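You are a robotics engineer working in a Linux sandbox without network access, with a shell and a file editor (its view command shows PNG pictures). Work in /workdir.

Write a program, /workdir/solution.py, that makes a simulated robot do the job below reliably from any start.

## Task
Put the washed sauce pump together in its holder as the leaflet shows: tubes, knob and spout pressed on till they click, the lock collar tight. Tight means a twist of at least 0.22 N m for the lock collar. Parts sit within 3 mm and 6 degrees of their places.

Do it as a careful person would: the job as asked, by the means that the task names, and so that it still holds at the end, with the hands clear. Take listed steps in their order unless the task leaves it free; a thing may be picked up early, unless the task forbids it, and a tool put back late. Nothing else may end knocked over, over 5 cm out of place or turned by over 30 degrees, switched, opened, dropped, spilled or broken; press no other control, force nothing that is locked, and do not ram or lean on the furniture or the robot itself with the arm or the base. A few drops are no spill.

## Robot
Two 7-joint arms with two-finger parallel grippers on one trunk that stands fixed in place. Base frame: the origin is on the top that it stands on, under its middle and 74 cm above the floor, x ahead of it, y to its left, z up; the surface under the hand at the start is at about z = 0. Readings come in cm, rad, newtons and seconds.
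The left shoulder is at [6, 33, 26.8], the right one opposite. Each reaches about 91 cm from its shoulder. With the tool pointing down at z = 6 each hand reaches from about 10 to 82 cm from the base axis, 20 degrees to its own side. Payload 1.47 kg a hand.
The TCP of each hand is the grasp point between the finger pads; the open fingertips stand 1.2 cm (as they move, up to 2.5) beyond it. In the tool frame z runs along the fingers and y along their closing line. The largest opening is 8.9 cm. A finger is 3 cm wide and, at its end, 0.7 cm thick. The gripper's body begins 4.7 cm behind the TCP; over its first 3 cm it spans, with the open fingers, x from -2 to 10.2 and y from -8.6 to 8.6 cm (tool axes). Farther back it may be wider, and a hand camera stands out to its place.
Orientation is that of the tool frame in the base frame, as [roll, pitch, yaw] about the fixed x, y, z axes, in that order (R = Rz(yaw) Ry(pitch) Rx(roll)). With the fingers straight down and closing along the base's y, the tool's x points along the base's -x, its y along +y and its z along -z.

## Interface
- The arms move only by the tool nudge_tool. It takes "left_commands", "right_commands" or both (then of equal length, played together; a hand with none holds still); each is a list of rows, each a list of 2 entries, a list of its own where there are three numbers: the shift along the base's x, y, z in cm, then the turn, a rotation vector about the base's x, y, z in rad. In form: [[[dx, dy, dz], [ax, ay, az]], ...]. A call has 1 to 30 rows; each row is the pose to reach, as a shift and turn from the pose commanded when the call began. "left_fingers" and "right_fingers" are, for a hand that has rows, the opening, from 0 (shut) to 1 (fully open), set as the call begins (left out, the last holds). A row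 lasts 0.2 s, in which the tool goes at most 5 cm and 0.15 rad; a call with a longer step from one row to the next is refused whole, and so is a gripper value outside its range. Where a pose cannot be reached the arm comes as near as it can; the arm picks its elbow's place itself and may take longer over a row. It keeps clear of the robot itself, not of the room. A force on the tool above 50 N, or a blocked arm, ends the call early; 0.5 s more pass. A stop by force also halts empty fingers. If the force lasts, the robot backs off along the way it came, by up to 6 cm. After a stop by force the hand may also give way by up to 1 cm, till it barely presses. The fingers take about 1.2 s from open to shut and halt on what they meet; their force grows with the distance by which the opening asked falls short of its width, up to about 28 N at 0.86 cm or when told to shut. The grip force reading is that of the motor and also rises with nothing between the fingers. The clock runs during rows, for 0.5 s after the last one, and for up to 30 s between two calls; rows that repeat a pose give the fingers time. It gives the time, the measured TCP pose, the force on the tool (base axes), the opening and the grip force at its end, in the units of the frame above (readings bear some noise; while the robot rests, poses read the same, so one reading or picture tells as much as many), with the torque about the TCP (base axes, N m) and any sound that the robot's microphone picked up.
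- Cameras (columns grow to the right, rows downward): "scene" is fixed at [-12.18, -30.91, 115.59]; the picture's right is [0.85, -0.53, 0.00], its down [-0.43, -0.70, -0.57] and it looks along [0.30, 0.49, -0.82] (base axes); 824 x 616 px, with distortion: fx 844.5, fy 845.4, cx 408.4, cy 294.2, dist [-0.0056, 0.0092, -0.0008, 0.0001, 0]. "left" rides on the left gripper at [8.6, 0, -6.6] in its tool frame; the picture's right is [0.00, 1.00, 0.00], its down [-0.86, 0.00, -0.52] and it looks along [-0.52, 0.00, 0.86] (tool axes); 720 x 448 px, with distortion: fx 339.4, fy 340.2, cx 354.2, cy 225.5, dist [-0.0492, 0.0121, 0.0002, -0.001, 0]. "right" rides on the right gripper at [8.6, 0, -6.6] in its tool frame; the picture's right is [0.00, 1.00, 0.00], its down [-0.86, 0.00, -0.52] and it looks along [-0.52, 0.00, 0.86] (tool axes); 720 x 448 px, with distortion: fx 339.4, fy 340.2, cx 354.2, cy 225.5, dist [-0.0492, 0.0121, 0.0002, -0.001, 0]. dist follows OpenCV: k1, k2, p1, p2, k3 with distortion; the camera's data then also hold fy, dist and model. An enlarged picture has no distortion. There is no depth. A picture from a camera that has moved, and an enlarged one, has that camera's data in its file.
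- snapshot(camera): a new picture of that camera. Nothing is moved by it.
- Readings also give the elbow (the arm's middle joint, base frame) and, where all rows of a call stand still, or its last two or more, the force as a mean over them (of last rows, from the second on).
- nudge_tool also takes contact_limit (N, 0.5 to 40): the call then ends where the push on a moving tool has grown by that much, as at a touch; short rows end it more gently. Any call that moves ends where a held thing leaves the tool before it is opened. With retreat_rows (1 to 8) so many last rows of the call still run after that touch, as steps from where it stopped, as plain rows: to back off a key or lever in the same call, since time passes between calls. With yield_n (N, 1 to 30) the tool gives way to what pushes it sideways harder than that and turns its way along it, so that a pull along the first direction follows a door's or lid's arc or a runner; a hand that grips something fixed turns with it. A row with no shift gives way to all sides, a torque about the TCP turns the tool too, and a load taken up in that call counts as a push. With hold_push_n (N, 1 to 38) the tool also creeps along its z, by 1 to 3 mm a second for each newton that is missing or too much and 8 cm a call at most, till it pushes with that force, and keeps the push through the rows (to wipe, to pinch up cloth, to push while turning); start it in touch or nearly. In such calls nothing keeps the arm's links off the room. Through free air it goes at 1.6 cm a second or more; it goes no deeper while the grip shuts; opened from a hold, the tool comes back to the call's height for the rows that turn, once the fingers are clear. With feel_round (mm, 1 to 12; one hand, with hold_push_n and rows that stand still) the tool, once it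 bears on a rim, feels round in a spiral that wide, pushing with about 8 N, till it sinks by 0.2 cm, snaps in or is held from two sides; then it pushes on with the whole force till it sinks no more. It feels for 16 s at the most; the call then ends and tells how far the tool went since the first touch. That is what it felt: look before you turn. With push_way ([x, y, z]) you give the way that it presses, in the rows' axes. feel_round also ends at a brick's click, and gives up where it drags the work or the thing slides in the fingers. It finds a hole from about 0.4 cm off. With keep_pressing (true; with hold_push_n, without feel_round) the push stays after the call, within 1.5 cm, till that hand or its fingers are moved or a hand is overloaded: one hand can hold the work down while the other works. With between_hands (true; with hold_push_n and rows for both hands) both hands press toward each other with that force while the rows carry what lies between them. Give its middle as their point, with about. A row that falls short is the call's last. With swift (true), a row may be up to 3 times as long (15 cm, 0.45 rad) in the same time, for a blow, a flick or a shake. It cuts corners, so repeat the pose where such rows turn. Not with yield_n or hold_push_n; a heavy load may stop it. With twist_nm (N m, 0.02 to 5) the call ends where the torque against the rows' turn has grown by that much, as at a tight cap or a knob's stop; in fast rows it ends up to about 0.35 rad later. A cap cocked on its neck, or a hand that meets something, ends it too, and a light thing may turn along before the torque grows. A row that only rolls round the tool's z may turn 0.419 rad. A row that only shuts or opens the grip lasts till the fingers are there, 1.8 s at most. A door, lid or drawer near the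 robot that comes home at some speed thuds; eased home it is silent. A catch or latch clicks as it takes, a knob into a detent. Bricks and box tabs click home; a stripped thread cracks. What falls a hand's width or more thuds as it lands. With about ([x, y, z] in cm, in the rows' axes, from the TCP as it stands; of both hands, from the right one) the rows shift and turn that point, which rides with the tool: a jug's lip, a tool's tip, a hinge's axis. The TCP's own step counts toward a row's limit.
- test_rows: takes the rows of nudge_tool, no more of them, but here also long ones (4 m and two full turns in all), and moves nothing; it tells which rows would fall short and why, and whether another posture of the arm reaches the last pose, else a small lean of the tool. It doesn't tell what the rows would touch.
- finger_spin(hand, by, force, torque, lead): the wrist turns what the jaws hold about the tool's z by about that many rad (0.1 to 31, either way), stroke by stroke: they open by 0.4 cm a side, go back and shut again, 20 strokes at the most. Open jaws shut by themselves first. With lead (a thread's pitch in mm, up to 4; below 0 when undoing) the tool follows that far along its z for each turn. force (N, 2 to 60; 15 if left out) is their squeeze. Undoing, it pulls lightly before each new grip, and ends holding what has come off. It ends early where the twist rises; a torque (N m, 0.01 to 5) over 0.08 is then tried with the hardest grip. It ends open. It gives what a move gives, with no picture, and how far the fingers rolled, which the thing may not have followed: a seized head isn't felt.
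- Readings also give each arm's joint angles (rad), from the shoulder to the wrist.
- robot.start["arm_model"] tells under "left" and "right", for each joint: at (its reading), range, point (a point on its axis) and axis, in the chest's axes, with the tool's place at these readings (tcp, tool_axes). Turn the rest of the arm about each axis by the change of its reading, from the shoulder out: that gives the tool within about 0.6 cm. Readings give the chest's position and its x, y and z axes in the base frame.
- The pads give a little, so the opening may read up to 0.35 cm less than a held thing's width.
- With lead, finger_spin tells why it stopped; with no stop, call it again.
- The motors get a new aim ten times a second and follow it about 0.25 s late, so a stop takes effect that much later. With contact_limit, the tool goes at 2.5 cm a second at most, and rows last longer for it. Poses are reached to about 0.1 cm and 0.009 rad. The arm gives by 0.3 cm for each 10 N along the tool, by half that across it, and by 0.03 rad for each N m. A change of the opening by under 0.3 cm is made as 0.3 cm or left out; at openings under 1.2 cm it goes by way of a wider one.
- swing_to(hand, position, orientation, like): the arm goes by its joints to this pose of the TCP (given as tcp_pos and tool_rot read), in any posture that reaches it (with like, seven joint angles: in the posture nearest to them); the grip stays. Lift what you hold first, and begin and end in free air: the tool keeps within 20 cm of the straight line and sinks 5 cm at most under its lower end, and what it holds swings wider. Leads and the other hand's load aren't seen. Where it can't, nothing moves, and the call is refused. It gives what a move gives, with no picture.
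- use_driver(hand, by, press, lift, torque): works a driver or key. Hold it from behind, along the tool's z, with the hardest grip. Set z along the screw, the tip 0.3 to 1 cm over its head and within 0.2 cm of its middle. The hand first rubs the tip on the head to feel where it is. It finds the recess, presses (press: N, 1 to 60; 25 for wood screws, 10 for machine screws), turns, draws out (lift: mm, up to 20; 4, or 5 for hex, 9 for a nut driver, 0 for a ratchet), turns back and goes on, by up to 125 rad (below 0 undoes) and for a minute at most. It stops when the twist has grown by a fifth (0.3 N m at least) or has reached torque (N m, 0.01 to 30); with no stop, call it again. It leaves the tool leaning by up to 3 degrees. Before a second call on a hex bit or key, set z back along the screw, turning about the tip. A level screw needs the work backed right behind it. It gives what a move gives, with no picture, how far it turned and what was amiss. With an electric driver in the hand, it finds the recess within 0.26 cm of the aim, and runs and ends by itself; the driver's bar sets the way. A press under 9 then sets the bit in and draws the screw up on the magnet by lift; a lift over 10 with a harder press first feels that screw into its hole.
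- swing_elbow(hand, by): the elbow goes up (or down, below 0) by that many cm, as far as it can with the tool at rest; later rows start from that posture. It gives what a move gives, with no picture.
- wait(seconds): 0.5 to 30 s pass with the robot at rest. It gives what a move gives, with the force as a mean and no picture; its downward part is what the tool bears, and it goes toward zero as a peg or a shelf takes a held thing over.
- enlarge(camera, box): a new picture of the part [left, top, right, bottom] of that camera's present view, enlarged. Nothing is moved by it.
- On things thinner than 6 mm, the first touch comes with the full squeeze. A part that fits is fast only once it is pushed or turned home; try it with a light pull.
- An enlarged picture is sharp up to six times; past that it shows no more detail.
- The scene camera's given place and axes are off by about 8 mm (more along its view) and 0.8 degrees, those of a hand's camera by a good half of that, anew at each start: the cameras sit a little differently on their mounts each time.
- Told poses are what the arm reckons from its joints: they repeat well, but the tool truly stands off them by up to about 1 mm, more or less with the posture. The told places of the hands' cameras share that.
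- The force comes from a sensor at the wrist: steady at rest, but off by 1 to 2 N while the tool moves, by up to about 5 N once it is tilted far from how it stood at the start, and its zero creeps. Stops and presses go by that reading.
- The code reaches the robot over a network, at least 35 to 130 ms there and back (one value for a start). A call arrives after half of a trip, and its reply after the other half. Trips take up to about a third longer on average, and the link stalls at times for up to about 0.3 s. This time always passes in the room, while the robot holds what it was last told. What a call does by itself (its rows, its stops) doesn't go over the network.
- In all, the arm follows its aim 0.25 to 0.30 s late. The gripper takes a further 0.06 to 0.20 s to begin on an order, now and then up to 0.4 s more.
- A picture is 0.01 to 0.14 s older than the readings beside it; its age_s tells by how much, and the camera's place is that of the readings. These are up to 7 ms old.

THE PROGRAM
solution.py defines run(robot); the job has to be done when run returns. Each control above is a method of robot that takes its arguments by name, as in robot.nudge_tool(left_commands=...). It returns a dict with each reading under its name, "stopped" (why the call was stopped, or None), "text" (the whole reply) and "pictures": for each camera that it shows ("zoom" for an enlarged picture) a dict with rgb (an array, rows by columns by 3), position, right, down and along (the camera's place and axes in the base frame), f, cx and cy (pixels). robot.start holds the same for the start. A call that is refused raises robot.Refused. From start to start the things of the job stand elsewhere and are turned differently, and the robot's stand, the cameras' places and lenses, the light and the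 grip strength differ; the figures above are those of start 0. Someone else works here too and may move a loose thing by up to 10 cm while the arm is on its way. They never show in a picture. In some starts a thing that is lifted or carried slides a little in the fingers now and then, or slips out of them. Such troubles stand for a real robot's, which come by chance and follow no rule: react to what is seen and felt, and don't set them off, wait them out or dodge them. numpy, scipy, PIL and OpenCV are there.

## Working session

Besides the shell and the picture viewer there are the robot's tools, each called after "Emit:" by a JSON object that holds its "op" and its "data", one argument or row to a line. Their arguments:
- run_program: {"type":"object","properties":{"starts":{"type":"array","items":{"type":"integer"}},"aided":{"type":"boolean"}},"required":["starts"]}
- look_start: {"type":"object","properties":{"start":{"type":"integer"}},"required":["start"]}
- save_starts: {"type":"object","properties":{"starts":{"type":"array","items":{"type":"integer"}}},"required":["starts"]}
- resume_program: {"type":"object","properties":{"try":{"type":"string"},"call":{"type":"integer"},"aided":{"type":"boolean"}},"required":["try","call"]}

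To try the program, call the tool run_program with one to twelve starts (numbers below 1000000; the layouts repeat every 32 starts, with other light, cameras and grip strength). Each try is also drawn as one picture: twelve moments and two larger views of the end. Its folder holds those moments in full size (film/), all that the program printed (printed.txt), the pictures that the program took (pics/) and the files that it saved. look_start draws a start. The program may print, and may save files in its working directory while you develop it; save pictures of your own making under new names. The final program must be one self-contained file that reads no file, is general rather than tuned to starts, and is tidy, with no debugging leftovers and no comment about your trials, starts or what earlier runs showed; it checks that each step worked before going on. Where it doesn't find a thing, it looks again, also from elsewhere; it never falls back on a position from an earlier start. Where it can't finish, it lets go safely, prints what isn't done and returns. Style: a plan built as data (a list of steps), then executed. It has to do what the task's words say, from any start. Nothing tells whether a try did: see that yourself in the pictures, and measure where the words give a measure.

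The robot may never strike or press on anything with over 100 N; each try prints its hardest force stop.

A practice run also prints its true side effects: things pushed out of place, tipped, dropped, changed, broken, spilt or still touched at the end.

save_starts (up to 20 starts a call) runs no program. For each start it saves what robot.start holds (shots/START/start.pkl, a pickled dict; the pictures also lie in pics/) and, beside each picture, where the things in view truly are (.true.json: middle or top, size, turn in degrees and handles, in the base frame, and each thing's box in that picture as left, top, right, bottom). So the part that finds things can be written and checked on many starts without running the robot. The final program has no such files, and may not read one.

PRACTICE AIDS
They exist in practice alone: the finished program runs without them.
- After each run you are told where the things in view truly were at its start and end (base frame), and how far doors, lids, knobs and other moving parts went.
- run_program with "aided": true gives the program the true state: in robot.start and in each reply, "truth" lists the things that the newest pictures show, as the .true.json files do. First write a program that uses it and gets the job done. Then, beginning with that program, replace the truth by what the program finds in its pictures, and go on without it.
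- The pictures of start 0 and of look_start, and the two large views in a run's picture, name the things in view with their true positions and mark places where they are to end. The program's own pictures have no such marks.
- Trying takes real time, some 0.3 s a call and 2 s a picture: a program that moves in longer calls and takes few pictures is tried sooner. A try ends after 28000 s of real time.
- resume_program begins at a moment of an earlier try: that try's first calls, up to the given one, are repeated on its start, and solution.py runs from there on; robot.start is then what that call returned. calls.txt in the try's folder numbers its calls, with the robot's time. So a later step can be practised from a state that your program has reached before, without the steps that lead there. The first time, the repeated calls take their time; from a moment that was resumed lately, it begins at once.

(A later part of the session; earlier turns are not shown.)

```bash
cd /workdir && wc -l src/*.py && cat src/a_geometry.py src/b_shapes.py
```

```text
   131 src/a_geometry.py
   261 src/b_shapes.py
   348 src/c_arm.py
   356 src/d_vision.py
   217 src/e_scene.py
   393 src/f_handling.py
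   366 src/g_building.py
    30 src/h_plan.py
  2102 total
"""Puts the sauce pump together in its holder.

The job is the list PLAN at the end of the file.  Things are found by fitting their known
shapes to the hand cameras' pictures, grasps and ways are checked against a height map of
what was found, and every step is checked before the next one begins.
Lengths are in cm, angles in rad, forces in N; poses are 4 x 4 matrices in the base frame.
"""
import functools
import itertools
from collections import Counter
from dataclasses import dataclass

import cv2
import numpy as np
from scipy.spatial import ConvexHull, cKDTree
from scipy.spatial.transform import Rotation

cv2.setNumThreads(1)
UP = np.array([0.0, 0.0, 1.0])
RANDOM = np.random.default_rng(0)
ROUND = np.radians(np.arange(0, 360, 15))


class Trouble(Exception):
    """A try at something did not work."""


# ---------------------------------------------------------------- poses

def unit(v):
    v = np.asarray(v)
    return v / (np.sqrt(np.einsum("...k,...k", v, v))[..., None] + 1e-9)


def rotation(vector):
    return Rotation.from_rotvec(np.reshape(vector, (-1, 3))).as_matrix().reshape(np.shape(vector) + (3,))


def turn_between(A, B):
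    """The rotation vector that takes the orientation of A to that of B."""
    return Rotation.from_matrix(B[..., :3, :3] @ np.swapaxes(A[..., :3, :3], -1, -2)).as_rotvec()


def pose(position=(0, 0, 0), axes=np.eye(3)):
    position, axes = np.asarray(position, float), np.asarray(axes, float)
    T = np.zeros(np.broadcast_shapes(position.shape[:-1], axes.shape[:-2]) + (4, 4))
    T[..., :3, :3], T[..., :3, 3], T[..., 3, 3] = axes, position, 1
    return T


def inverse(T):
    return np.linalg.inv(T)


def apply(T, points):
    """Points (m, 3) under one pose or under a stack of poses."""
    return points @ np.swapaxes(T[..., :3, :3], -1, -2) + T[..., None, :3, 3]


def local(T, points):
    """Points in the frame of a pose."""
    return (points - T[:3, 3]) @ T[:3, :3]


def shifted(T, shift):
    return pose(T[..., :3, 3] + shift, T[..., :3, :3])


def turned(T, vector, about):
    """The pose turned by a rotation vector about a point."""
    R = rotation(vector)
    return pose(about + (R @ (T[..., :3, 3] - about)[..., None])[..., 0], R @ T[..., :3, :3])


def spin(angle):
    return rotation(np.multiply.outer(angle, UP))


def downward(yaw):
    """Tool axes with the fingers straight down and the camera toward the azimuth yaw."""
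    return spin(yaw) @ np.diag([1.0, -1.0, -1.0])


def wrap(angle):
    return (angle + np.pi) % (2 * np.pi) - np.pi


def azimuth(v):
    return np.arctan2(v[..., 1], v[..., 0])


def lean(T):
    """The angle between a pose's z axis and the vertical."""
    return np.arccos(np.clip(T[..., 2, 2], -1, 1))


def tipping(a, b):
    """The shortest rotation vector from the direction a to the direction b."""
    return unit(np.cross(a, b) + [1e-7, 0, 0]) * np.arccos(np.clip(np.sum(a * b, -1, keepdims=True), -1, 1))


def steps(a, b, spacing):
    return np.linspace(a, b, 1 + max(1, int(np.ceil(np.linalg.norm(np.subtract(b, a)) / spacing))))


def middles(a, b, spacing):
    marks = steps(a, b, spacing)
    return (marks[1:] + marks[:-1]) / 2


def circle(radius, spacing):
    """Unit vectors round z, as many as put points of that radius `spacing` apart."""
    angle = middles(0, 2 * np.pi, min(spacing / max(radius, 1e-3), 0.4))
    return np.c_[np.cos(angle), np.sin(angle), 0 * angle]


def largest(v):
    return np.maximum(np.maximum(v[..., 0], v[..., 1]), v[..., 2])


def corners_of(points):
    return points[ConvexHull(points).vertices]


def scatter(points, count):
    """So many of the points, spread evenly."""
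    chosen, apart = [], np.linalg.norm(points - points.mean(0), axis=1)
    for k in range(count):
        chosen.append(points[apart.argmax()])
        apart = np.minimum(apart if k else np.inf, np.linalg.norm(points - chosen[-1], axis=1))
    return np.array(chosen)


# ---------------------------------------------------------------- shapes

EDGE_SPACING = 0.3
MARCH = middles(0, 1, 0.05)[:, None]      # where a ray is sampled on its way through a solid's box


class Lathe:
    """A body of revolution round z, given as rows of (z, outer radius, bore radius)."""

    def __init__(self, rows, colour=None, frame=pose()):
        self.z, self.outer, self.bore = np.array(rows, float).T
        self.z = self.z + 1e-6 * np.arange(len(rows))
        self.colour, self.frame = colour, frame
        reach = self.outer.max()
        self.low, self.high = np.array([-reach, -reach, self.z[0]]), np.array([reach, reach, self.z[-1]])
        loop = np.r_[np.c_[self.outer, self.z], np.c_[self.bore, self.z][::-1]]
        self.loop = loop[np.linalg.norm(loop - np.roll(loop, 1, 0), axis=1) > 1e-3]

    def depth(self, p):
        """Positive inside the body."""
        r, z = np.hypot(p[..., 0], p[..., 1]), p[..., 2]
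        bore = np.interp(z, self.z, self.bore)
        return np.minimum.reduce([np.interp(z, self.z, self.outer) - r, np.where(bore > 0, r - bore, 1),
                                  z - self.z[0], self.z[-1] - z])

    def skin(self, spacing):
        """Points of the surface and their normals."""
        found = []
        for a, b in zip(self.loop, np.roll(self.loop, -1, 0)):
            dr, dz = unit(b - a)
            for r, z in steps(a, b, spacing) if a[0] + b[0] > 0 else ():
                out = circle(r, spacing)
                found.append(np.stack([r * out + z * UP, dz * out - dr * UP], 1))
        return np.concatenate(found)

    def creases(self):
        """Points of the sharp edges: place, tangent and the normals of the two faces."""
        found = []
        for a, (r, z), b in zip(np.roll(self.loop, 1, 0), self.loop, np.roll(self.loop, -1, 0)):
            before, after = unit([r, z] - a), unit(b - [r, z])
            if r > 0 and before @ after < 0.85 and before[0] * after[1] > before[1] * after[0]:
                out = circle(r, EDGE_SPACING)
                found.append(np.stack([r * out + z * UP, np.cross(UP, out), before[1] * out - before[0] * UP,
                                       after[1] * out - after[0] * UP], 1))
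        return found

    def limbs(self):
        """Points of the axis where the wall is a cylinder: place, axis and signed radius."""
        return [(*z * UP, *UP, side * r) for r, r1, z0, z1 in zip(self.outer, self.outer[1:], self.z, self.z[1:])
                if r == r1 and z1 - z0 > 0.5 for z in middles(z0, z1, EDGE_SPACING) for side in (-1, 1)]


class Ball(Lathe):
    def __init__(self, radius, colour):
        angle = np.linspace(0, np.pi, 13)
        super().__init__(np.c_[radius * (1 - np.cos(angle)), radius * np.sin(angle).round(6), 0 * angle], colour)
        self.radius = radius

    def limbs(self):
        return [(*self.radius * UP, *way, self.radius) for way in circle(self.radius, EDGE_SPACING / 2)]


class Block:
    """A box between two corners, with round holes (x, radius) along z."""

    def __init__(self, low, high, colour=None, frame=pose(), holes=()):
        self.low, self.high = np.minimum(low, high).astype(float), np.maximum(low, high).astype(float)
        self.colour, self.frame, self.holes = colour, frame, holes

    def depth(self, p):
        walls = [np.hypot(p[..., 0] - x, p[..., 1]) - r for x, r in self.holes]
        return np.minimum.reduce([-largest(np.maximum(self.low - p, p - self.high))] + walls)

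    def skin(self, spacing):
        found = []
        for k, (side, corner) in itertools.product(range(3), ((-1, self.low), (1, self.high))):
            marks = [[corner[k]] if j == k else steps(self.low[j], self.high[j], spacing) for j in range(3)]
            p = np.stack(np.meshgrid(*marks), -1).reshape(-1, 3)
            found.append(np.stack([p, 0 * p + side * np.eye(3)[k]], 1)[self.depth(p) > -1e-6])
        return np.concatenate(found)

    def creases(self):
        found, axes, ends = [], np.eye(3), {-1: self.low, 1: self.high}
        for (i, j, k), a, b in itertools.product(((0, 1, 2), (1, 2, 0), (2, 0, 1)), ends, ends):
            along = middles(self.low[k], self.high[k], max(1.5 * EDGE_SPACING, np.ptp([self.low[k], self.high[k]]) / 40))
            p = ends[a][i] * axes[i] + ends[b][j] * axes[j] + np.outer(along, axes[k])
            found.append(np.stack(np.broadcast_arrays(p, axes[k], a * axes[i], b * axes[j]), 1))
        for (x, r), side in itertools.product(self.holes, ends):
            out = circle(r, EDGE_SPACING)
            p = r * out + [x, 0, ends[side][2]]
            found.append(np.stack(np.broadcast_arrays(p, np.cross(UP, out), -out, side * UP), 1))
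        return found

    def limbs(self):
        return []


class Shape:
    """A rigid thing made of solids."""

    def __init__(self, *solids):
        self.solids, self.skins = solids, {}
        creases, limbs = [np.zeros((0, 4, 3))], [np.zeros((0, 7))]
        for solid in solids:
            R, p = solid.frame[:3, :3], solid.frame[:3, 3]
            creases += [crease @ R.T + np.outer([1, 0, 0, 0], p) for crease in solid.creases()]
            limb = np.reshape(solid.limbs(), (-1, 7))
            limbs.append(np.c_[limb[:, :3] @ R.T + p, limb[:, 3:6] @ R.T, limb[:, 6]])
        self.creases, self.limbs = (RANDOM.permutation(np.concatenate(found)).astype(np.float32)
                                    for found in (creases, limbs))
        self.edge_count = len(self.creases) + len(self.limbs)
        self.paints = [(s.colour, RANDOM.choice(apply(s.frame, s.skin(0.3)[:, 0]), 18).astype(np.float32))
                       for s in solids if s.colour]
        self.middle = (self.skin(1.0).min(0) + self.skin(1.0).max(0)) / 2
        self.reach = np.linalg.norm(self.skin(1.0) - self.middle, axis=1).max()

    def skin(self, spacing):
        """Points of the surface."""
        if spacing not in self.skins:
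            self.skins[spacing] = np.concatenate([apply(s.frame, s.skin(spacing)[:, 0]) for s in self.solids])
        return self.skins[spacing]

    def depth(self, p):
        return np.max([s.depth(local(s.frame, p)) for s in self.solids], 0)

    def outline(self, eye, count=np.inf):
        """So many edge points as seen from eyes (n, 3): places, tangents and whether they face the eye."""
        share = min(1, count / self.edge_count)
        crease, limb = (points[:round(share * len(points))] for points in (self.creases, self.limbs))
        faces = [eye @ crease[:, k].T - np.sum(crease[:, 0] * crease[:, k], 1) for k in (2, 3)]
        sight = eye[:, None] - limb[:, :3]
        across = np.cross(limb[:, 3:6], sight)
        apart = np.sqrt(np.einsum("ijk,ijk->ij", across, across))[..., None] + 1e-6
        across, sight = across / apart, unit(sight)
        rim = limb[:, :3] + limb[:, 6:] * across * (1 + np.minimum(0.5 * (limb[:, 6:] / apart) ** 2, 0.03))
        places = np.concatenate([np.broadcast_to(crease[:, 0], (len(eye), len(crease), 3)), rim], 1)
        tangents = np.concatenate([np.broadcast_to(crease[:, 1], (len(eye), len(crease), 3)),
                                   np.cross(sight, across)], 1)
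        return places, tangents, np.c_[np.maximum(*faces) > 0, np.ones(rim.shape[:2], bool)]

    def trace(self, eye, rays, limit=np.inf):
        """How many of their lengths rays from the eye go until they meet this shape."""
        met = np.full(len(rays), np.inf)
        for solid in self.solids:
            start, ways = local(solid.frame, eye), rays @ solid.frame[:3, :3] + 1e-9
            a, b = (solid.low - start) / ways, (solid.high - start) / ways
            enter, leave = largest(np.minimum(a, b)).clip(0), -largest(-np.maximum(a, b)).clip(-limit)
            hit = np.flatnonzero(leave > enter)
            if len(hit):
                along = enter[hit] + MARCH * (leave - enter)[hit]
                inside = solid.depth(start + along[..., None] * ways[hit]) > 0.025
                met[hit] = np.minimum(met[hit], np.where(inside, along, np.inf).min(0))
        return met


def post(x, y, rows, colour=None):
    return Lathe(rows, colour, pose((x, y, 0)))


def rod(start, end, radius, colour=None):
    way = np.subtract(end, start)
    return Lathe([(0, radius, 0), (np.linalg.norm(way), radius, 0)], colour,
                 pose(start, rotation(tipping(UP, unit(way)))))


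# A part's frame lies in the middle of its lower end, with z up as it is built in.  The
# station's frame lies on the table under the foot's middle, with y toward the rack.
BIG, SMALL = (0.0, 2.0), (0.0, -3.0)
RACK = 0.8         # the height of the rack's top
LEAFLET_FACE = pose(axes=rotation([0, np.radians(20), 0]))
SHAPES = {
    "ball": Shape(Ball(0.65, "red")),
    "barrel": Shape(Lathe([(0, 1.8, 1.5), (7.7, 1.8, 1.5), (7.7, 2.2, 1.5), (7.9, 2.2, 1.5), (7.9, 1.8, 1.5),
                           (9.9, 1.8, 1.5)], "steel")),
    "tube": Shape(Lathe([(0, 1.4, 1.15), (2.0, 1.4, 1.15), (2.5, 0.8, 0.6), (7.6, 0.8, 0.6), (7.6, 1.2, 0.6),
                         (7.9, 1.2, 0.6), (7.9, 0.8, 0.6), (12, 0.8, 0.6)], "steel")),
    "spring": Shape(Lathe([(0, 1.2, 1.03), (4.5, 1.2, 1.03)], "coil")),
    "plunger": Shape(Lathe([(0, 1.0, 0), (0.2, 1.45, 0), (1.2, 1.45, 0)], "yellow"),
                     Lathe([(1.2, 0.5, 0), (9.85, 0.5, 0), (10, 0.36, 0)], "steel")),
    "cover": Shape(Block((-6, -2.8, 0), (6, 2.8, 0.8), "black", holes=((-2, 1.88), (3, 0.88)))),
    "collar": Shape(Lathe([(0, 2.3, 1.85), (1.3, 2.3, 1.85), (1.3, 2.3, 0.6), (1.7, 2.3, 0.6)], "steel")),
    "ring": Shape(Lathe([(0, 1.3, 0.64), (1.2, 1.3, 0.64)], "green")),
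    "knob": Shape(Lathe([(0, 1.1, 0.5), (1.6, 1.1, 0.5), (1.6, 1.9, 0), (2.5, 1.9, 0), (2.74, 1.3, 0),
                         (2.9, 0, 0)], "red")),
    "spout": Shape(Lathe([(0, 1.4, 0.85), (1.5, 1.4, 0.85), (1.5, 1.4, 0), (2.78, 1.4, 0), (3.1, 1.1, 0)], "black"),
                   rod((1.4, 0, 2.2), (5.7, 0, 2.2), 0.45, "steel"), rod((5.7, 0, 2.2), (6.7, 0, 1.05), 0.45, "steel")),
    "foot": Shape(Block((-2.47, -4.93, 0.4), (2.47, 4.93, 2.5)),
                  post(*BIG, [(2.6, 1.44, 0.83), (3.98, 1.44, 0.83), (4.1, 1.33, 0.83)]),
                  post(*SMALL, [(2.6, 1.09, 0.83), (3.98, 1.09, 0.83), (4.1, 0.97, 0.83)])),
    "station": Shape(Block((-4.05, -7.05, 0), (4.05, 7.05, 0.4), "blue"),
                     Block((-3.05, -5.55, 0.4), (3.05, 5.55, 1.8), "blue"),
                     Block((-7.5, 12.5, 0), (17.5, 27.5, 0.8), "blue"),
                     post(6.5, 16, [(0.8, 1.9, 1.55), (2.3, 1.9, 1.55)]), post(6.5, 24, [(0.8, 0.65, 0), (2.3, 0.65, 0)]),
                     post(14.5, 16, [(0.8, 1.1, 0), (2.3, 1.1, 0)]), post(14.5, 24, [(0.8, 1.1, 0), (2.3, 1.1, 0)]),
                     Block((9.6, 4, 0), (16.4, 5, 1.3)), Block((9.6, -5, 0), (16.4, -4, 1.3)),
                     Block((12.1, -4, 0), (13.9, 4, 0.25))),
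    "plates": Shape(Block((-4.04, -7.05, 0), (4.04, 7.05, 0.2), "blue"), Block((-7.5, 12.5, 0), (17.5, 27.5, 0.66), "blue")),
    "neighbour": Shape(Block((-9, -52, 0), (19, -40, 3.2))),
    "base": Shape(Lathe([(0, 6.3, 0), (1.2, 6.3, 0), (1.2, 4.7, 0), (14, 4.7, 0)])),
    "leaflet": Shape(Block((0, -21, 0), (0.1, 21, 28.2), frame=LEAFLET_FACE),
                     Block((0, -21, 0), (0.1, 21, 28.2), frame=pose((19.3, 0, 0), LEAFLET_FACE[:3, :3].T))),
    "mast": Shape(Lathe([(0, 5, 0), (9, 5, 0)]), Block((-10, -2.7, 9), (8.2, 2.7, 11.5))),
}


@dataclass(eq=False)
class Thing:
    """Something on the table: its kind and its pose."""
    kind: str
    T: np.ndarray

    @property
    def shape(self):
        return SHAPES[self.kind]

    @property
    def middle(self):
        return self.T[:3, :3] @ self.shape.middle + self.T[:3, 3]

    def points(self, spacing):
        return apply(self.T, self.shape.skin(spacing))

    def trace(self, eye, rays, limit=np.inf):
        way, met = self.middle - eye, np.full(len(rays), np.inf)
        near = way @ way - (rays @ way) ** 2 / np.einsum("ij,ij->i", rays, rays) < self.shape.reach ** 2
        if near.any():
            met[near] = self.shape.trace(local(self.T, eye), rays[near] @ self.T[:3, :3], limit)
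        return met


class Relief:
    """The heights of things as seen from above."""
    CELL, LOW, SIZE = 0.1, np.array([-16.0, -64.0]), (1024, 1536)

    def __init__(self, things):
        points = np.concatenate([thing.points(0.14) for thing in things] + [np.zeros((1, 3))])
        self.maps = {0: np.zeros(self.SIZE, np.float32)}
        np.maximum.at(self.maps[0], self.cells(points, self.CELL, self.SIZE), points[:, 2].astype(np.float32))

    def cells(self, points, cell, size):
        return tuple(((points[..., k] - self.LOW[k]) / cell).astype(int).clip(0, size[k] - 1) for k in (0, 1))

    def top(self, points, radius):
        """The greatest height within about that radius of the points."""
        pool = 2 ** max(0, int(np.log2(radius / self.CELL / 2.5)))
        if radius not in self.maps:
            coarse = cv2.dilate(self.maps[0], np.ones((pool, pool)), anchor=(0, 0))[::pool, ::pool]
            width = 1 + 2 * round(radius / self.CELL / pool)
            self.maps[radius] = cv2.dilate(coarse, cv2.getStructuringElement(cv2.MORPH_ELLIPSE, (width, width)))
        return self.maps[radius][self.cells(points, self.CELL * pool, self.maps[radius].shape)]

    def distance(self, points):
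        """How far points are from the nearest thing, as seen from above."""
        free = cv2.dilate(self.maps[0], np.ones((3, 3))) == 0
        return self.CELL * cv2.distanceTransform(free.astype(np.uint8), cv2.DIST_L2, 3)[self.cells(points, self.CELL, self.SIZE)]

    def gap(self, points, radius):
        """The least height of each set of points (..., m, 3) over what lies within the radius."""
        return (points[..., 2] - self.top(points, radius)).min(-1)
```

```bash
cd /workdir && cat src/c_arm.py
```

```text
# ---------------------------------------------------------------- the arms

WIDEST = 8.9
GATE = 30.0         # the height at which the hand swings by its joints
# Balls round the links of the left arm stretched upward: link, x, y, z from the shoulder, radius.
LINK_BALLS = np.array([
    (0, 0, 0, -27, 6.3), (0, 0, 0, -21, 5), (0, 0, 0, -16, 4.8), (1, 0, 0, -10, 4.8), (1, 0, 0, -5, 4.8),
    (1, 0, 0, 0, 5), (2, 0, -8.5, 0, 5), (2, 0, -8.5, 6, 4.4), (2, 0, -5, 12, 4.6), (2, 0, 0, 16, 5),
    (3, 1, 0, 22, 5), (3, 5.2, 0, 29.3, 5), (4, 5.2, 8, 29.3, 4.8), (4, 1, 7, 35, 4.4), (4, -2.5, 0, 41, 4.4),
    (5, -2.5, 0, 47, 4.2), (5, -2.5, 4.5, 53, 3.5), (5, -2.5, 7, 58, 3), (5, -2.5, 6.5, 63.5, 3.8),
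    (6, -2.5, 0, 63.5, 4.2), (6, -10.1, 0, 64, 4.2), (6, -10.1, 0, 70, 4)])
# Balls round the gripper: x, y, z in the tool frame, radius.
HAND_BALLS = np.array([(0, 0, -14, 4.2), (0, -2, -8.5, 3.4), (0, 2, -8.5, 3.4), (8.8, 0, -8.5, 2.6),
                       (6, 0, -12, 1.8), (-4.5, 0, -10, 2), (0, -5.5, -5.5, 2), (0, 5.5, -5.5, 2),
                       (0, -2, -1, 1.7), (0, 2, -1, 1.7)])
# Balls round the pole between the arms and its head.
POLE_BALLS = np.r_[np.linspace((0, 0, 10, 3), (-12.7, 0, 51, 3), 12), np.linspace((-13, 0, 54, 4), (-17, 0, 70, 4), 5),
                   [(-12, 0, 80, 9)]]
HAND_BODY = (Block((-2.2, -5.1, -8), (2.8, 5.1, -4.7)), Block((-3.8, -5.1, -18), (3.8, 5.1, -8)),
             Block((-5.8, -1.9, -12.2), (-3.3, 1.9, -8.1)), Block((3, -1.5, -13.8), (10, 1.5, -10)),
             Block((6.9, -2.3, -10.5), (10.8, 2.3, -5.8)))


def tip(width):
    """How far the fingertips stand beyond the TCP at this opening."""
    return np.sqrt(5.5 ** 2 - (width / 2 - 0.9) ** 2) - 3.0


def finger_blocks(width):
    """The fingers' plates and ribs at an opening, and the knuckles and links behind them."""
    y, z = width / 2, tip(width)
    near = [(1.6, y + 0.7, z - 4.3, z), (0.8, y + 1.4, z - 4.3, z - 1.1)]
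    far = [(1.5, y + 2.1, z - 5.8, z - 4.3), (1.4, 5.3 + 0.39 * width, -8, -3.4)]
    return [[Block((-x, side * y, back), (x, side * out, front)) for x, out, back, front in group for side in (-1, 1)]
            for group in (near, far)]


def finger_shape(width):
    """The name of the fingers' shape at an opening."""
    name = f"fingers {width}"
    if name not in SHAPES:
        SHAPES[name] = Shape(*sum(finger_blocks(width), []))
    return name


class Hand:
    """Points of the gripper at an opening, and of what it holds, in the tool frame."""

    def __init__(self, width, load=np.zeros((0, 3))):
        near, far = finger_blocks(width)
        self.fingers = np.concatenate([block.skin(0.45)[:, 0] for block in near])
        self.body = np.concatenate([block.skin(1.4)[:, 0] for block in (*far, *HAND_BODY)])
        self.bulk = np.concatenate([self.body, load] + [block.skin(1.4)[:, 0] for block in near])

    def clears(self, relief, tools, margin):
        """For each tool pose, whether the gripper can come straight down to it with this margin."""
        fits = relief.gap(apply(tools, self.fingers), margin) > 0.14
        fits[fits] = relief.gap(apply(tools[fits], self.body), margin + 0.6) > 0.4 + margin / 2
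        return fits


class Arm:
    """One arm: its kinematics, its readings and its moves."""

    def __init__(self, rig, side):
        self.rig, self.side = rig, side
        model, chest = rig.readings["arm_model"][side], np.array(rig.readings["chest position"])
        self.at, (self.lowest, self.highest) = np.array(model["at"]), np.array(model["range"]).T
        self.pivots, self.axes = np.array(model["point"]) + chest, unit(model["axis"])
        self.crosses = np.cross(np.eye(3), self.axes[:, None])
        self.tcp = pose(model["tcp"] + chest, Rotation.from_matrix(np.transpose(model["tool_axes"])).as_matrix())
        self.shoulder = self.pivots[0]
        self.sign = np.sign(self.shoulder[1])
        link = LINK_BALLS[:, 0].astype(int)
        stretched = inverse(self.frames(np.zeros((1, 7)))[0, link])
        centres = apply(stretched, (self.shoulder + LINK_BALLS[:, 1:4] * [1, self.sign, 1])[:, None])[:, 0]
        self.centres = np.r_[centres, apply(self.tcp, HAND_BALLS[:, :3])]
        self.link, self.radii = np.r_[link, [8] * len(HAND_BALLS)], np.r_[LINK_BALLS[:, 4], HAND_BALLS[:, 3]]
        self.pairs = np.nonzero(self.link[:, None] + 3 <= self.link)
        self.aim = self.tool        # the pose last commanded
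        self.load = None            # the thing held, with its pose in the tool frame
        self.load_width = 0.0

    # -- readings

    def read(self, name):
        return np.array(self.rig.readings[f"{self.side}_{name}"])

    @property
    def tool(self):
        return pose(self.read("tcp_pos"), Rotation.from_euler("xyz", self.read("tool_rot")).as_matrix())

    @property
    def joints(self):
        return self.read("joint angles")

    @property
    def width(self):
        return float(self.read("grip_width"))

    @property
    def held(self):
        """The thing in the hand, with its pose in the base frame."""
        return Thing(self.load.kind, self.tool @ self.load.T)

    @property
    def load_gone(self):
        return self.load is not None and self.width < self.load_width - 0.35

    @property
    def hand(self):
        return Hand(self.width, self.load.points(1.0)) if self.load else Hand(self.width)

    # -- kinematics

    def frames(self, q):
        """For postures (n, 7), how the base and each link have moved from the model's posture."""
        angle = (q - self.at)[..., None, None]
        R = np.eye(3) + np.sin(angle) * self.crosses + (1 - np.cos(angle)) * (self.crosses @ self.crosses)
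        moves = pose(self.pivots - (R @ self.pivots[..., None])[..., 0], R)
        frames = np.tile(np.eye(4), (len(q), 8, 1, 1))
        for j in range(7):
            frames[:, j + 1] = frames[:, j] @ moves[:, j]
        return frames

    def solve(self, goals, q, rounds):
        """Postures near q for tool poses, and by how much they miss them."""
        for _ in range(rounds):
            frames = self.frames(q)
            tool, R = frames[:, 7] @ self.tcp, frames[:, :7, :3, :3]
            axes = (R @ self.axes[..., None])[..., 0]
            pivots = (R @ self.pivots[..., None])[..., 0] + frames[:, :7, :3, 3]
            error = np.c_[(goals[..., :3, 3] - tool[:, :3, 3]) / 30, turn_between(tool, goals)]
            J = np.concatenate([np.cross(axes, tool[:, None, :3, 3] - pivots) / 30, axes], 2)
            change = (J @ np.linalg.solve(np.swapaxes(J, 1, 2) @ J + 5e-4 * np.eye(6), error[..., None]))[..., 0]
            change /= np.maximum(1, np.abs(change).max(1, keepdims=True) / 0.6)
            q = np.clip(q + change, self.lowest + 0.06, self.highest - 0.06)
        return q, np.linalg.norm(error, axis=1)

    def balls(self, q):
        frames = self.frames(q)[:, np.minimum(self.link, 7)]
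        return (frames[..., :3, :3] @ self.centres[..., None])[..., 0] + frames[..., :3, 3]

    def room(self, q, relief):
        """For postures, the least distance of the arm from itself, the rest of the robot and the things."""
        balls, (i, j) = self.balls(q), self.pairs
        own = np.linalg.norm(balls[:, i] - balls[:, j], axis=2) - self.radii[i] - self.radii[j]
        others, radii = self.rig.balls_beside(self)
        beside = np.linalg.norm(balls[:, 6:, None] - others, axis=3) - self.radii[6:, None] - radii
        links = (self.link > 1) & (self.link < 8)
        above = balls[:, links, 2] - self.radii[links] - relief.top(balls[:, links], 6.0)
        return np.minimum.reduce([own.min(1), beside.min((1, 2)), above.min(1)])

    def polar(self, tools):
        """Tool poses as distance from the shoulder, azimuth, height, roll and a vector of tilt."""
        out, tilt = tools[:, :3, 3] - self.shoulder, tipping(-UP, tools[:, :3, 2])
        around = azimuth(out)
        roll = wrap(azimuth((rotation(-tilt) @ tools[:, :3, :1])[..., 0]) - around)
        return np.c_[np.hypot(out[:, 0], out[:, 1]), around, tools[:, 2, 3], roll,
                     (spin(-around) @ tilt[..., None])[..., 0]]

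    def from_polar(self, k):
        places = self.shoulder * [1, 1, 0] + np.c_[k[:, 0] * np.cos(k[:, 1]), k[:, 0] * np.sin(k[:, 1]), k[:, 2]]
        return pose(places, spin(k[:, 1]) @ rotation(k[:, 4:]) @ downward(k[:, 3]))

    def present_polar(self):
        """The commanded pose in polar form, with the roll counted as the wrist is wound."""
        k, wound = self.polar(self.aim[None])[0], self.sign * self.joints[6]
        k[3] = wound + wrap(k[3] - wound)
        return k

    def gates(self, k):
        """For polar poses, the like ones high over the table, and the plain postures there."""
        hang = max(0, self.load.points(1.0)[:, 2].max() - 2.5) if self.load else 0
        gates = np.clip(k, [29, -3, GATE + hang, -2.7, 0, 0, 0], [42, 3, GATE + hang, 2.7, 0, 0, 0])
        seeds = [0, -0.5, 0, 2.2, 0, 1.35, 0] + self.sign * gates[:, [1, 0, 0, 0, 0, 0, 3]] * [-1, 0, 0, 0, 0, 0, 1]
        return gates, self.solve(self.from_polar(gates), seeds, 4)[0]

    def approaches(self, goals, relief):
        """For tool poses, what it costs to reach them from their gates, and the postures in which that ends."""
        ends = self.polar(goals)
        gates, q = self.gates(ends)
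        for part in (0.2, 0.4, 0.6, 0.8, 0.9):
            q = self.solve(self.from_polar(gates + part * (ends - gates)), q, 2)[0]
        q, miss = self.solve(goals, q, 5)
        room, slack = self.room(q, relief), np.minimum(q - self.lowest, self.highest - q)
        cost = 0.6 * (4 - room).clip(0) + 4 * (0.35 - slack).clip(0).sum(1) + 3 * (0.4 - q[:, 5]).clip(0)
        return np.where((miss < 5e-3) & (room > 0.8) & (q[:, 5] > 0.15) & (slack[:, 6] > 0.2), cost, np.inf), q

    def follow(self, path, relief):
        """The posture in which the arm would end a path of tool poses, or None if it cannot follow."""
        passed = [self.joints]
        for goal in path:
            q, miss = self.solve(goal[None], passed[-1][None], 4)
            if miss[0] > 0.08 or np.abs(q[0] - passed[-1]).max() > 0.7:
                return None
            passed.append(q[0])
        room = self.room(np.array(passed), relief)
        return passed[-1] if room.min() > min(0.5, room[0] - 0.5) else None

    # -- paths

    def line(self, start, *ends):
        """Tool poses a row apart along straight lines."""
        path = []
        for end in ends:
            shift, turn = end[:3, 3] - start[:3, 3], turn_between(start, end)
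            parts = steps(0, 1, 1 / max(np.linalg.norm(shift) / 3.5, np.linalg.norm(turn) / 0.13, 1))[1:, None]
            path.extend(pose(start[:3, 3] + parts * shift, rotation(parts * turn) @ start[:3, :3]))
            start = end
        return path

    def crossing(self, end, relief, floor):
        """A path to a polar pose: up, round the shoulder over everything and no lower than floor, and down."""
        start = self.present_polar()
        change = end - start
        rows = max(np.linalg.norm([change[0], change[1] * max(start[0], end[0]), change[2]]) / 3.5,
                   (np.hypot(change[1] + change[3], np.linalg.norm(change[4:]))
                    + abs(change[1]) * max(np.linalg.norm(start[4:]), np.linalg.norm(end[4:]))) / 0.13, 1)
        arc = self.from_polar(start + steps(0, 1, 1 / rows)[:, None] * change)
        goal, points = arc[-1].copy(), apply(arc, self.hand.bulk)
        needed = arc[:, 2, 3] + np.maximum(2 - relief.gap(points, 2.6), floor - points[..., 2].min(1))
        rising, falling = np.maximum.accumulate(needed), np.maximum.accumulate(needed[::-1])[::-1]
        apart = np.abs(np.arange(len(arc))[:, None] - np.arange(len(arc))).clip(1) - 1
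        arc[:, 2, 3] = np.maximum(arc[:, 2, 3], (np.minimum(rising, falling) - 2.0 * apart).max(1))
        return self.line(self.aim, *arc, goal)

    # -- moves

    def rows(self, path):
        path = np.array(path)
        return np.stack([path[:, :3, 3] - self.aim[:3, 3], turn_between(self.aim, path)], 1).tolist()

    def can_run(self, path):
        path = path[::-1][::1 + (len(path) - 1) // 30][::-1]
        try:
            reply = self.rig.robot.test_rows(**{f"{self.side}_commands": self.rows(path)})
        except self.rig.robot.Refused:
            return False
        return "every row is in reach" in reply["text"]

    def run(self, path, width=None, **options):
        """Plays tool poses as rows; gives the reason if they were stopped."""
        if width is not None:
            options[f"{self.side}_fingers"] = float(np.clip(width / WIDEST, 0, 1))
        for first in range(0, len(path), 30):
            part = path[first:first + 30]
            reply = self.rig.call("nudge_tool", **{f"{self.side}_commands": self.rows(part)}, **options)
            stopped = reply["stopped"] or (any("out of reach" in name for name in reply) and "out of reach")
            self.aim = self.tool if stopped else part[-1]
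            self.check_load()
            if stopped:
                return stopped
        return None

    def move(self, *ends, **options):
        return self.run(self.line(self.aim, *ends), **options)

    def travel(self, path):
        """Plays a path through free air."""
        stopped = self.run(path)
        if stopped:
            raise Trouble(f"the {self.side} arm was stopped: {stopped}")

    def check_load(self):
        if self.load_gone:
            raise Trouble(f"the {self.load.kind} left the fingers")

    def fingers(self, width):
        self.run([self.aim], width)

    def settle(self, goal):
        """Takes out most of what the tool stands aside of a pose."""
        error = (goal - self.tool)[:3, 3]
        if np.linalg.norm(error[:2]) > 0.08:
            self.move(shifted(self.aim, 0.55 * error))

    def sink(self, goal, stride, limit):
        """Goes to a pose in short rows, up to a touch; gives the reason if it was stopped."""
        return self.run(list(pose(steps(self.aim[:3, 3], goal[:3, 3], stride)[1:], goal[:3, :3])), contact_limit=limit)

    def rise(self, height):
        if height > 0.1:
            self.move(shifted(self.aim, height * UP))

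    def cross(self, end, relief, onward=(), floor=0.0, like=None):
        """Goes to a polar pose if the arm can go on from there, and would end in a posture like the given one."""
        path = self.crossing(end, relief, floor)
        q = self.follow([*path, *onward], relief)
        if q is None or (like is not None and np.abs(q - like).max() > (1.5 if self.load else 0.75)):
            return False
        if not self.can_run([*path, *onward]):
            return False
        self.travel(path)
        return True

    def go(self, goal, relief, then=(), floor=0.0, opening=None):
        """Takes the tool to a pose from which it can go on through the poses `then`; False if it cannot."""
        (cost,), (q,) = self.approaches(np.array([goal, *then][-1:]), relief)
        if opening is not None and abs(opening - self.width) > 0.2:
            self.rise(floor + 2.5 - self.aim[2, 3])
            self.fingers(opening)
        end, onward = self.polar(goal[None])[0], self.line(goal, *then)
        return cost < np.inf and (self.cross(end, relief, onward, floor, q)
                                  or (self.swing(end, relief) and self.cross(end, relief, onward, floor)))

    def swing(self, end, relief):
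        """Rises and goes by the joints to the gate of a polar pose; False if that is not safe or not possible."""
        (here, there), (_, q) = self.gates(np.array([self.present_polar(), end]))
        if not self.cross(here, relief):
            self.rise(here[2] - self.aim[2, 3])
        tools = self.frames(np.linspace(self.joints, q, 25))[:, 7] @ self.tcp
        if relief.gap(apply(tools, self.hand.bulk), 2.6).min() < 1.5:
            return False
        goal = self.from_polar(there[None])[0]
        try:
            reply = self.rig.call("swing_to", hand=self.side, position=goal[:3, 3].tolist(), like=q.tolist(),
                                  orientation=Rotation.from_matrix(goal[:3, :3]).as_euler("xyz").tolist())
        except Trouble:
            return False
        self.aim = self.tool if reply["stopped"] else goal
        self.check_load()
        return not reply["stopped"]


class Rig:
    """The robot with its latest readings."""

    def __init__(self, robot):
        self.robot, self.readings = robot, dict(robot.start)
        self.left, self.right = Arm(self, "left"), Arm(self, "right")
        self.first_pictures, self.heard = robot.start["pictures"], []

    def call(self, name, **arguments):
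        try:
            reply = getattr(self.robot, name)(**arguments)
        except self.robot.Refused as refusal:
            raise Trouble(f"{name} was refused: {refusal}") from None
        self.readings.update(reply)
        self.heard.append(str(reply.get("heard") or ""))
        return reply

    def balls_beside(self, arm):
        """Centres and radii of balls round the other arm and the pole."""
        other = self.right if arm is self.left else self.left
        return np.r_[other.balls(other.joints[None])[0], POLE_BALLS[:, :3]], np.r_[other.radii, POLE_BALLS[:, 3]]
```

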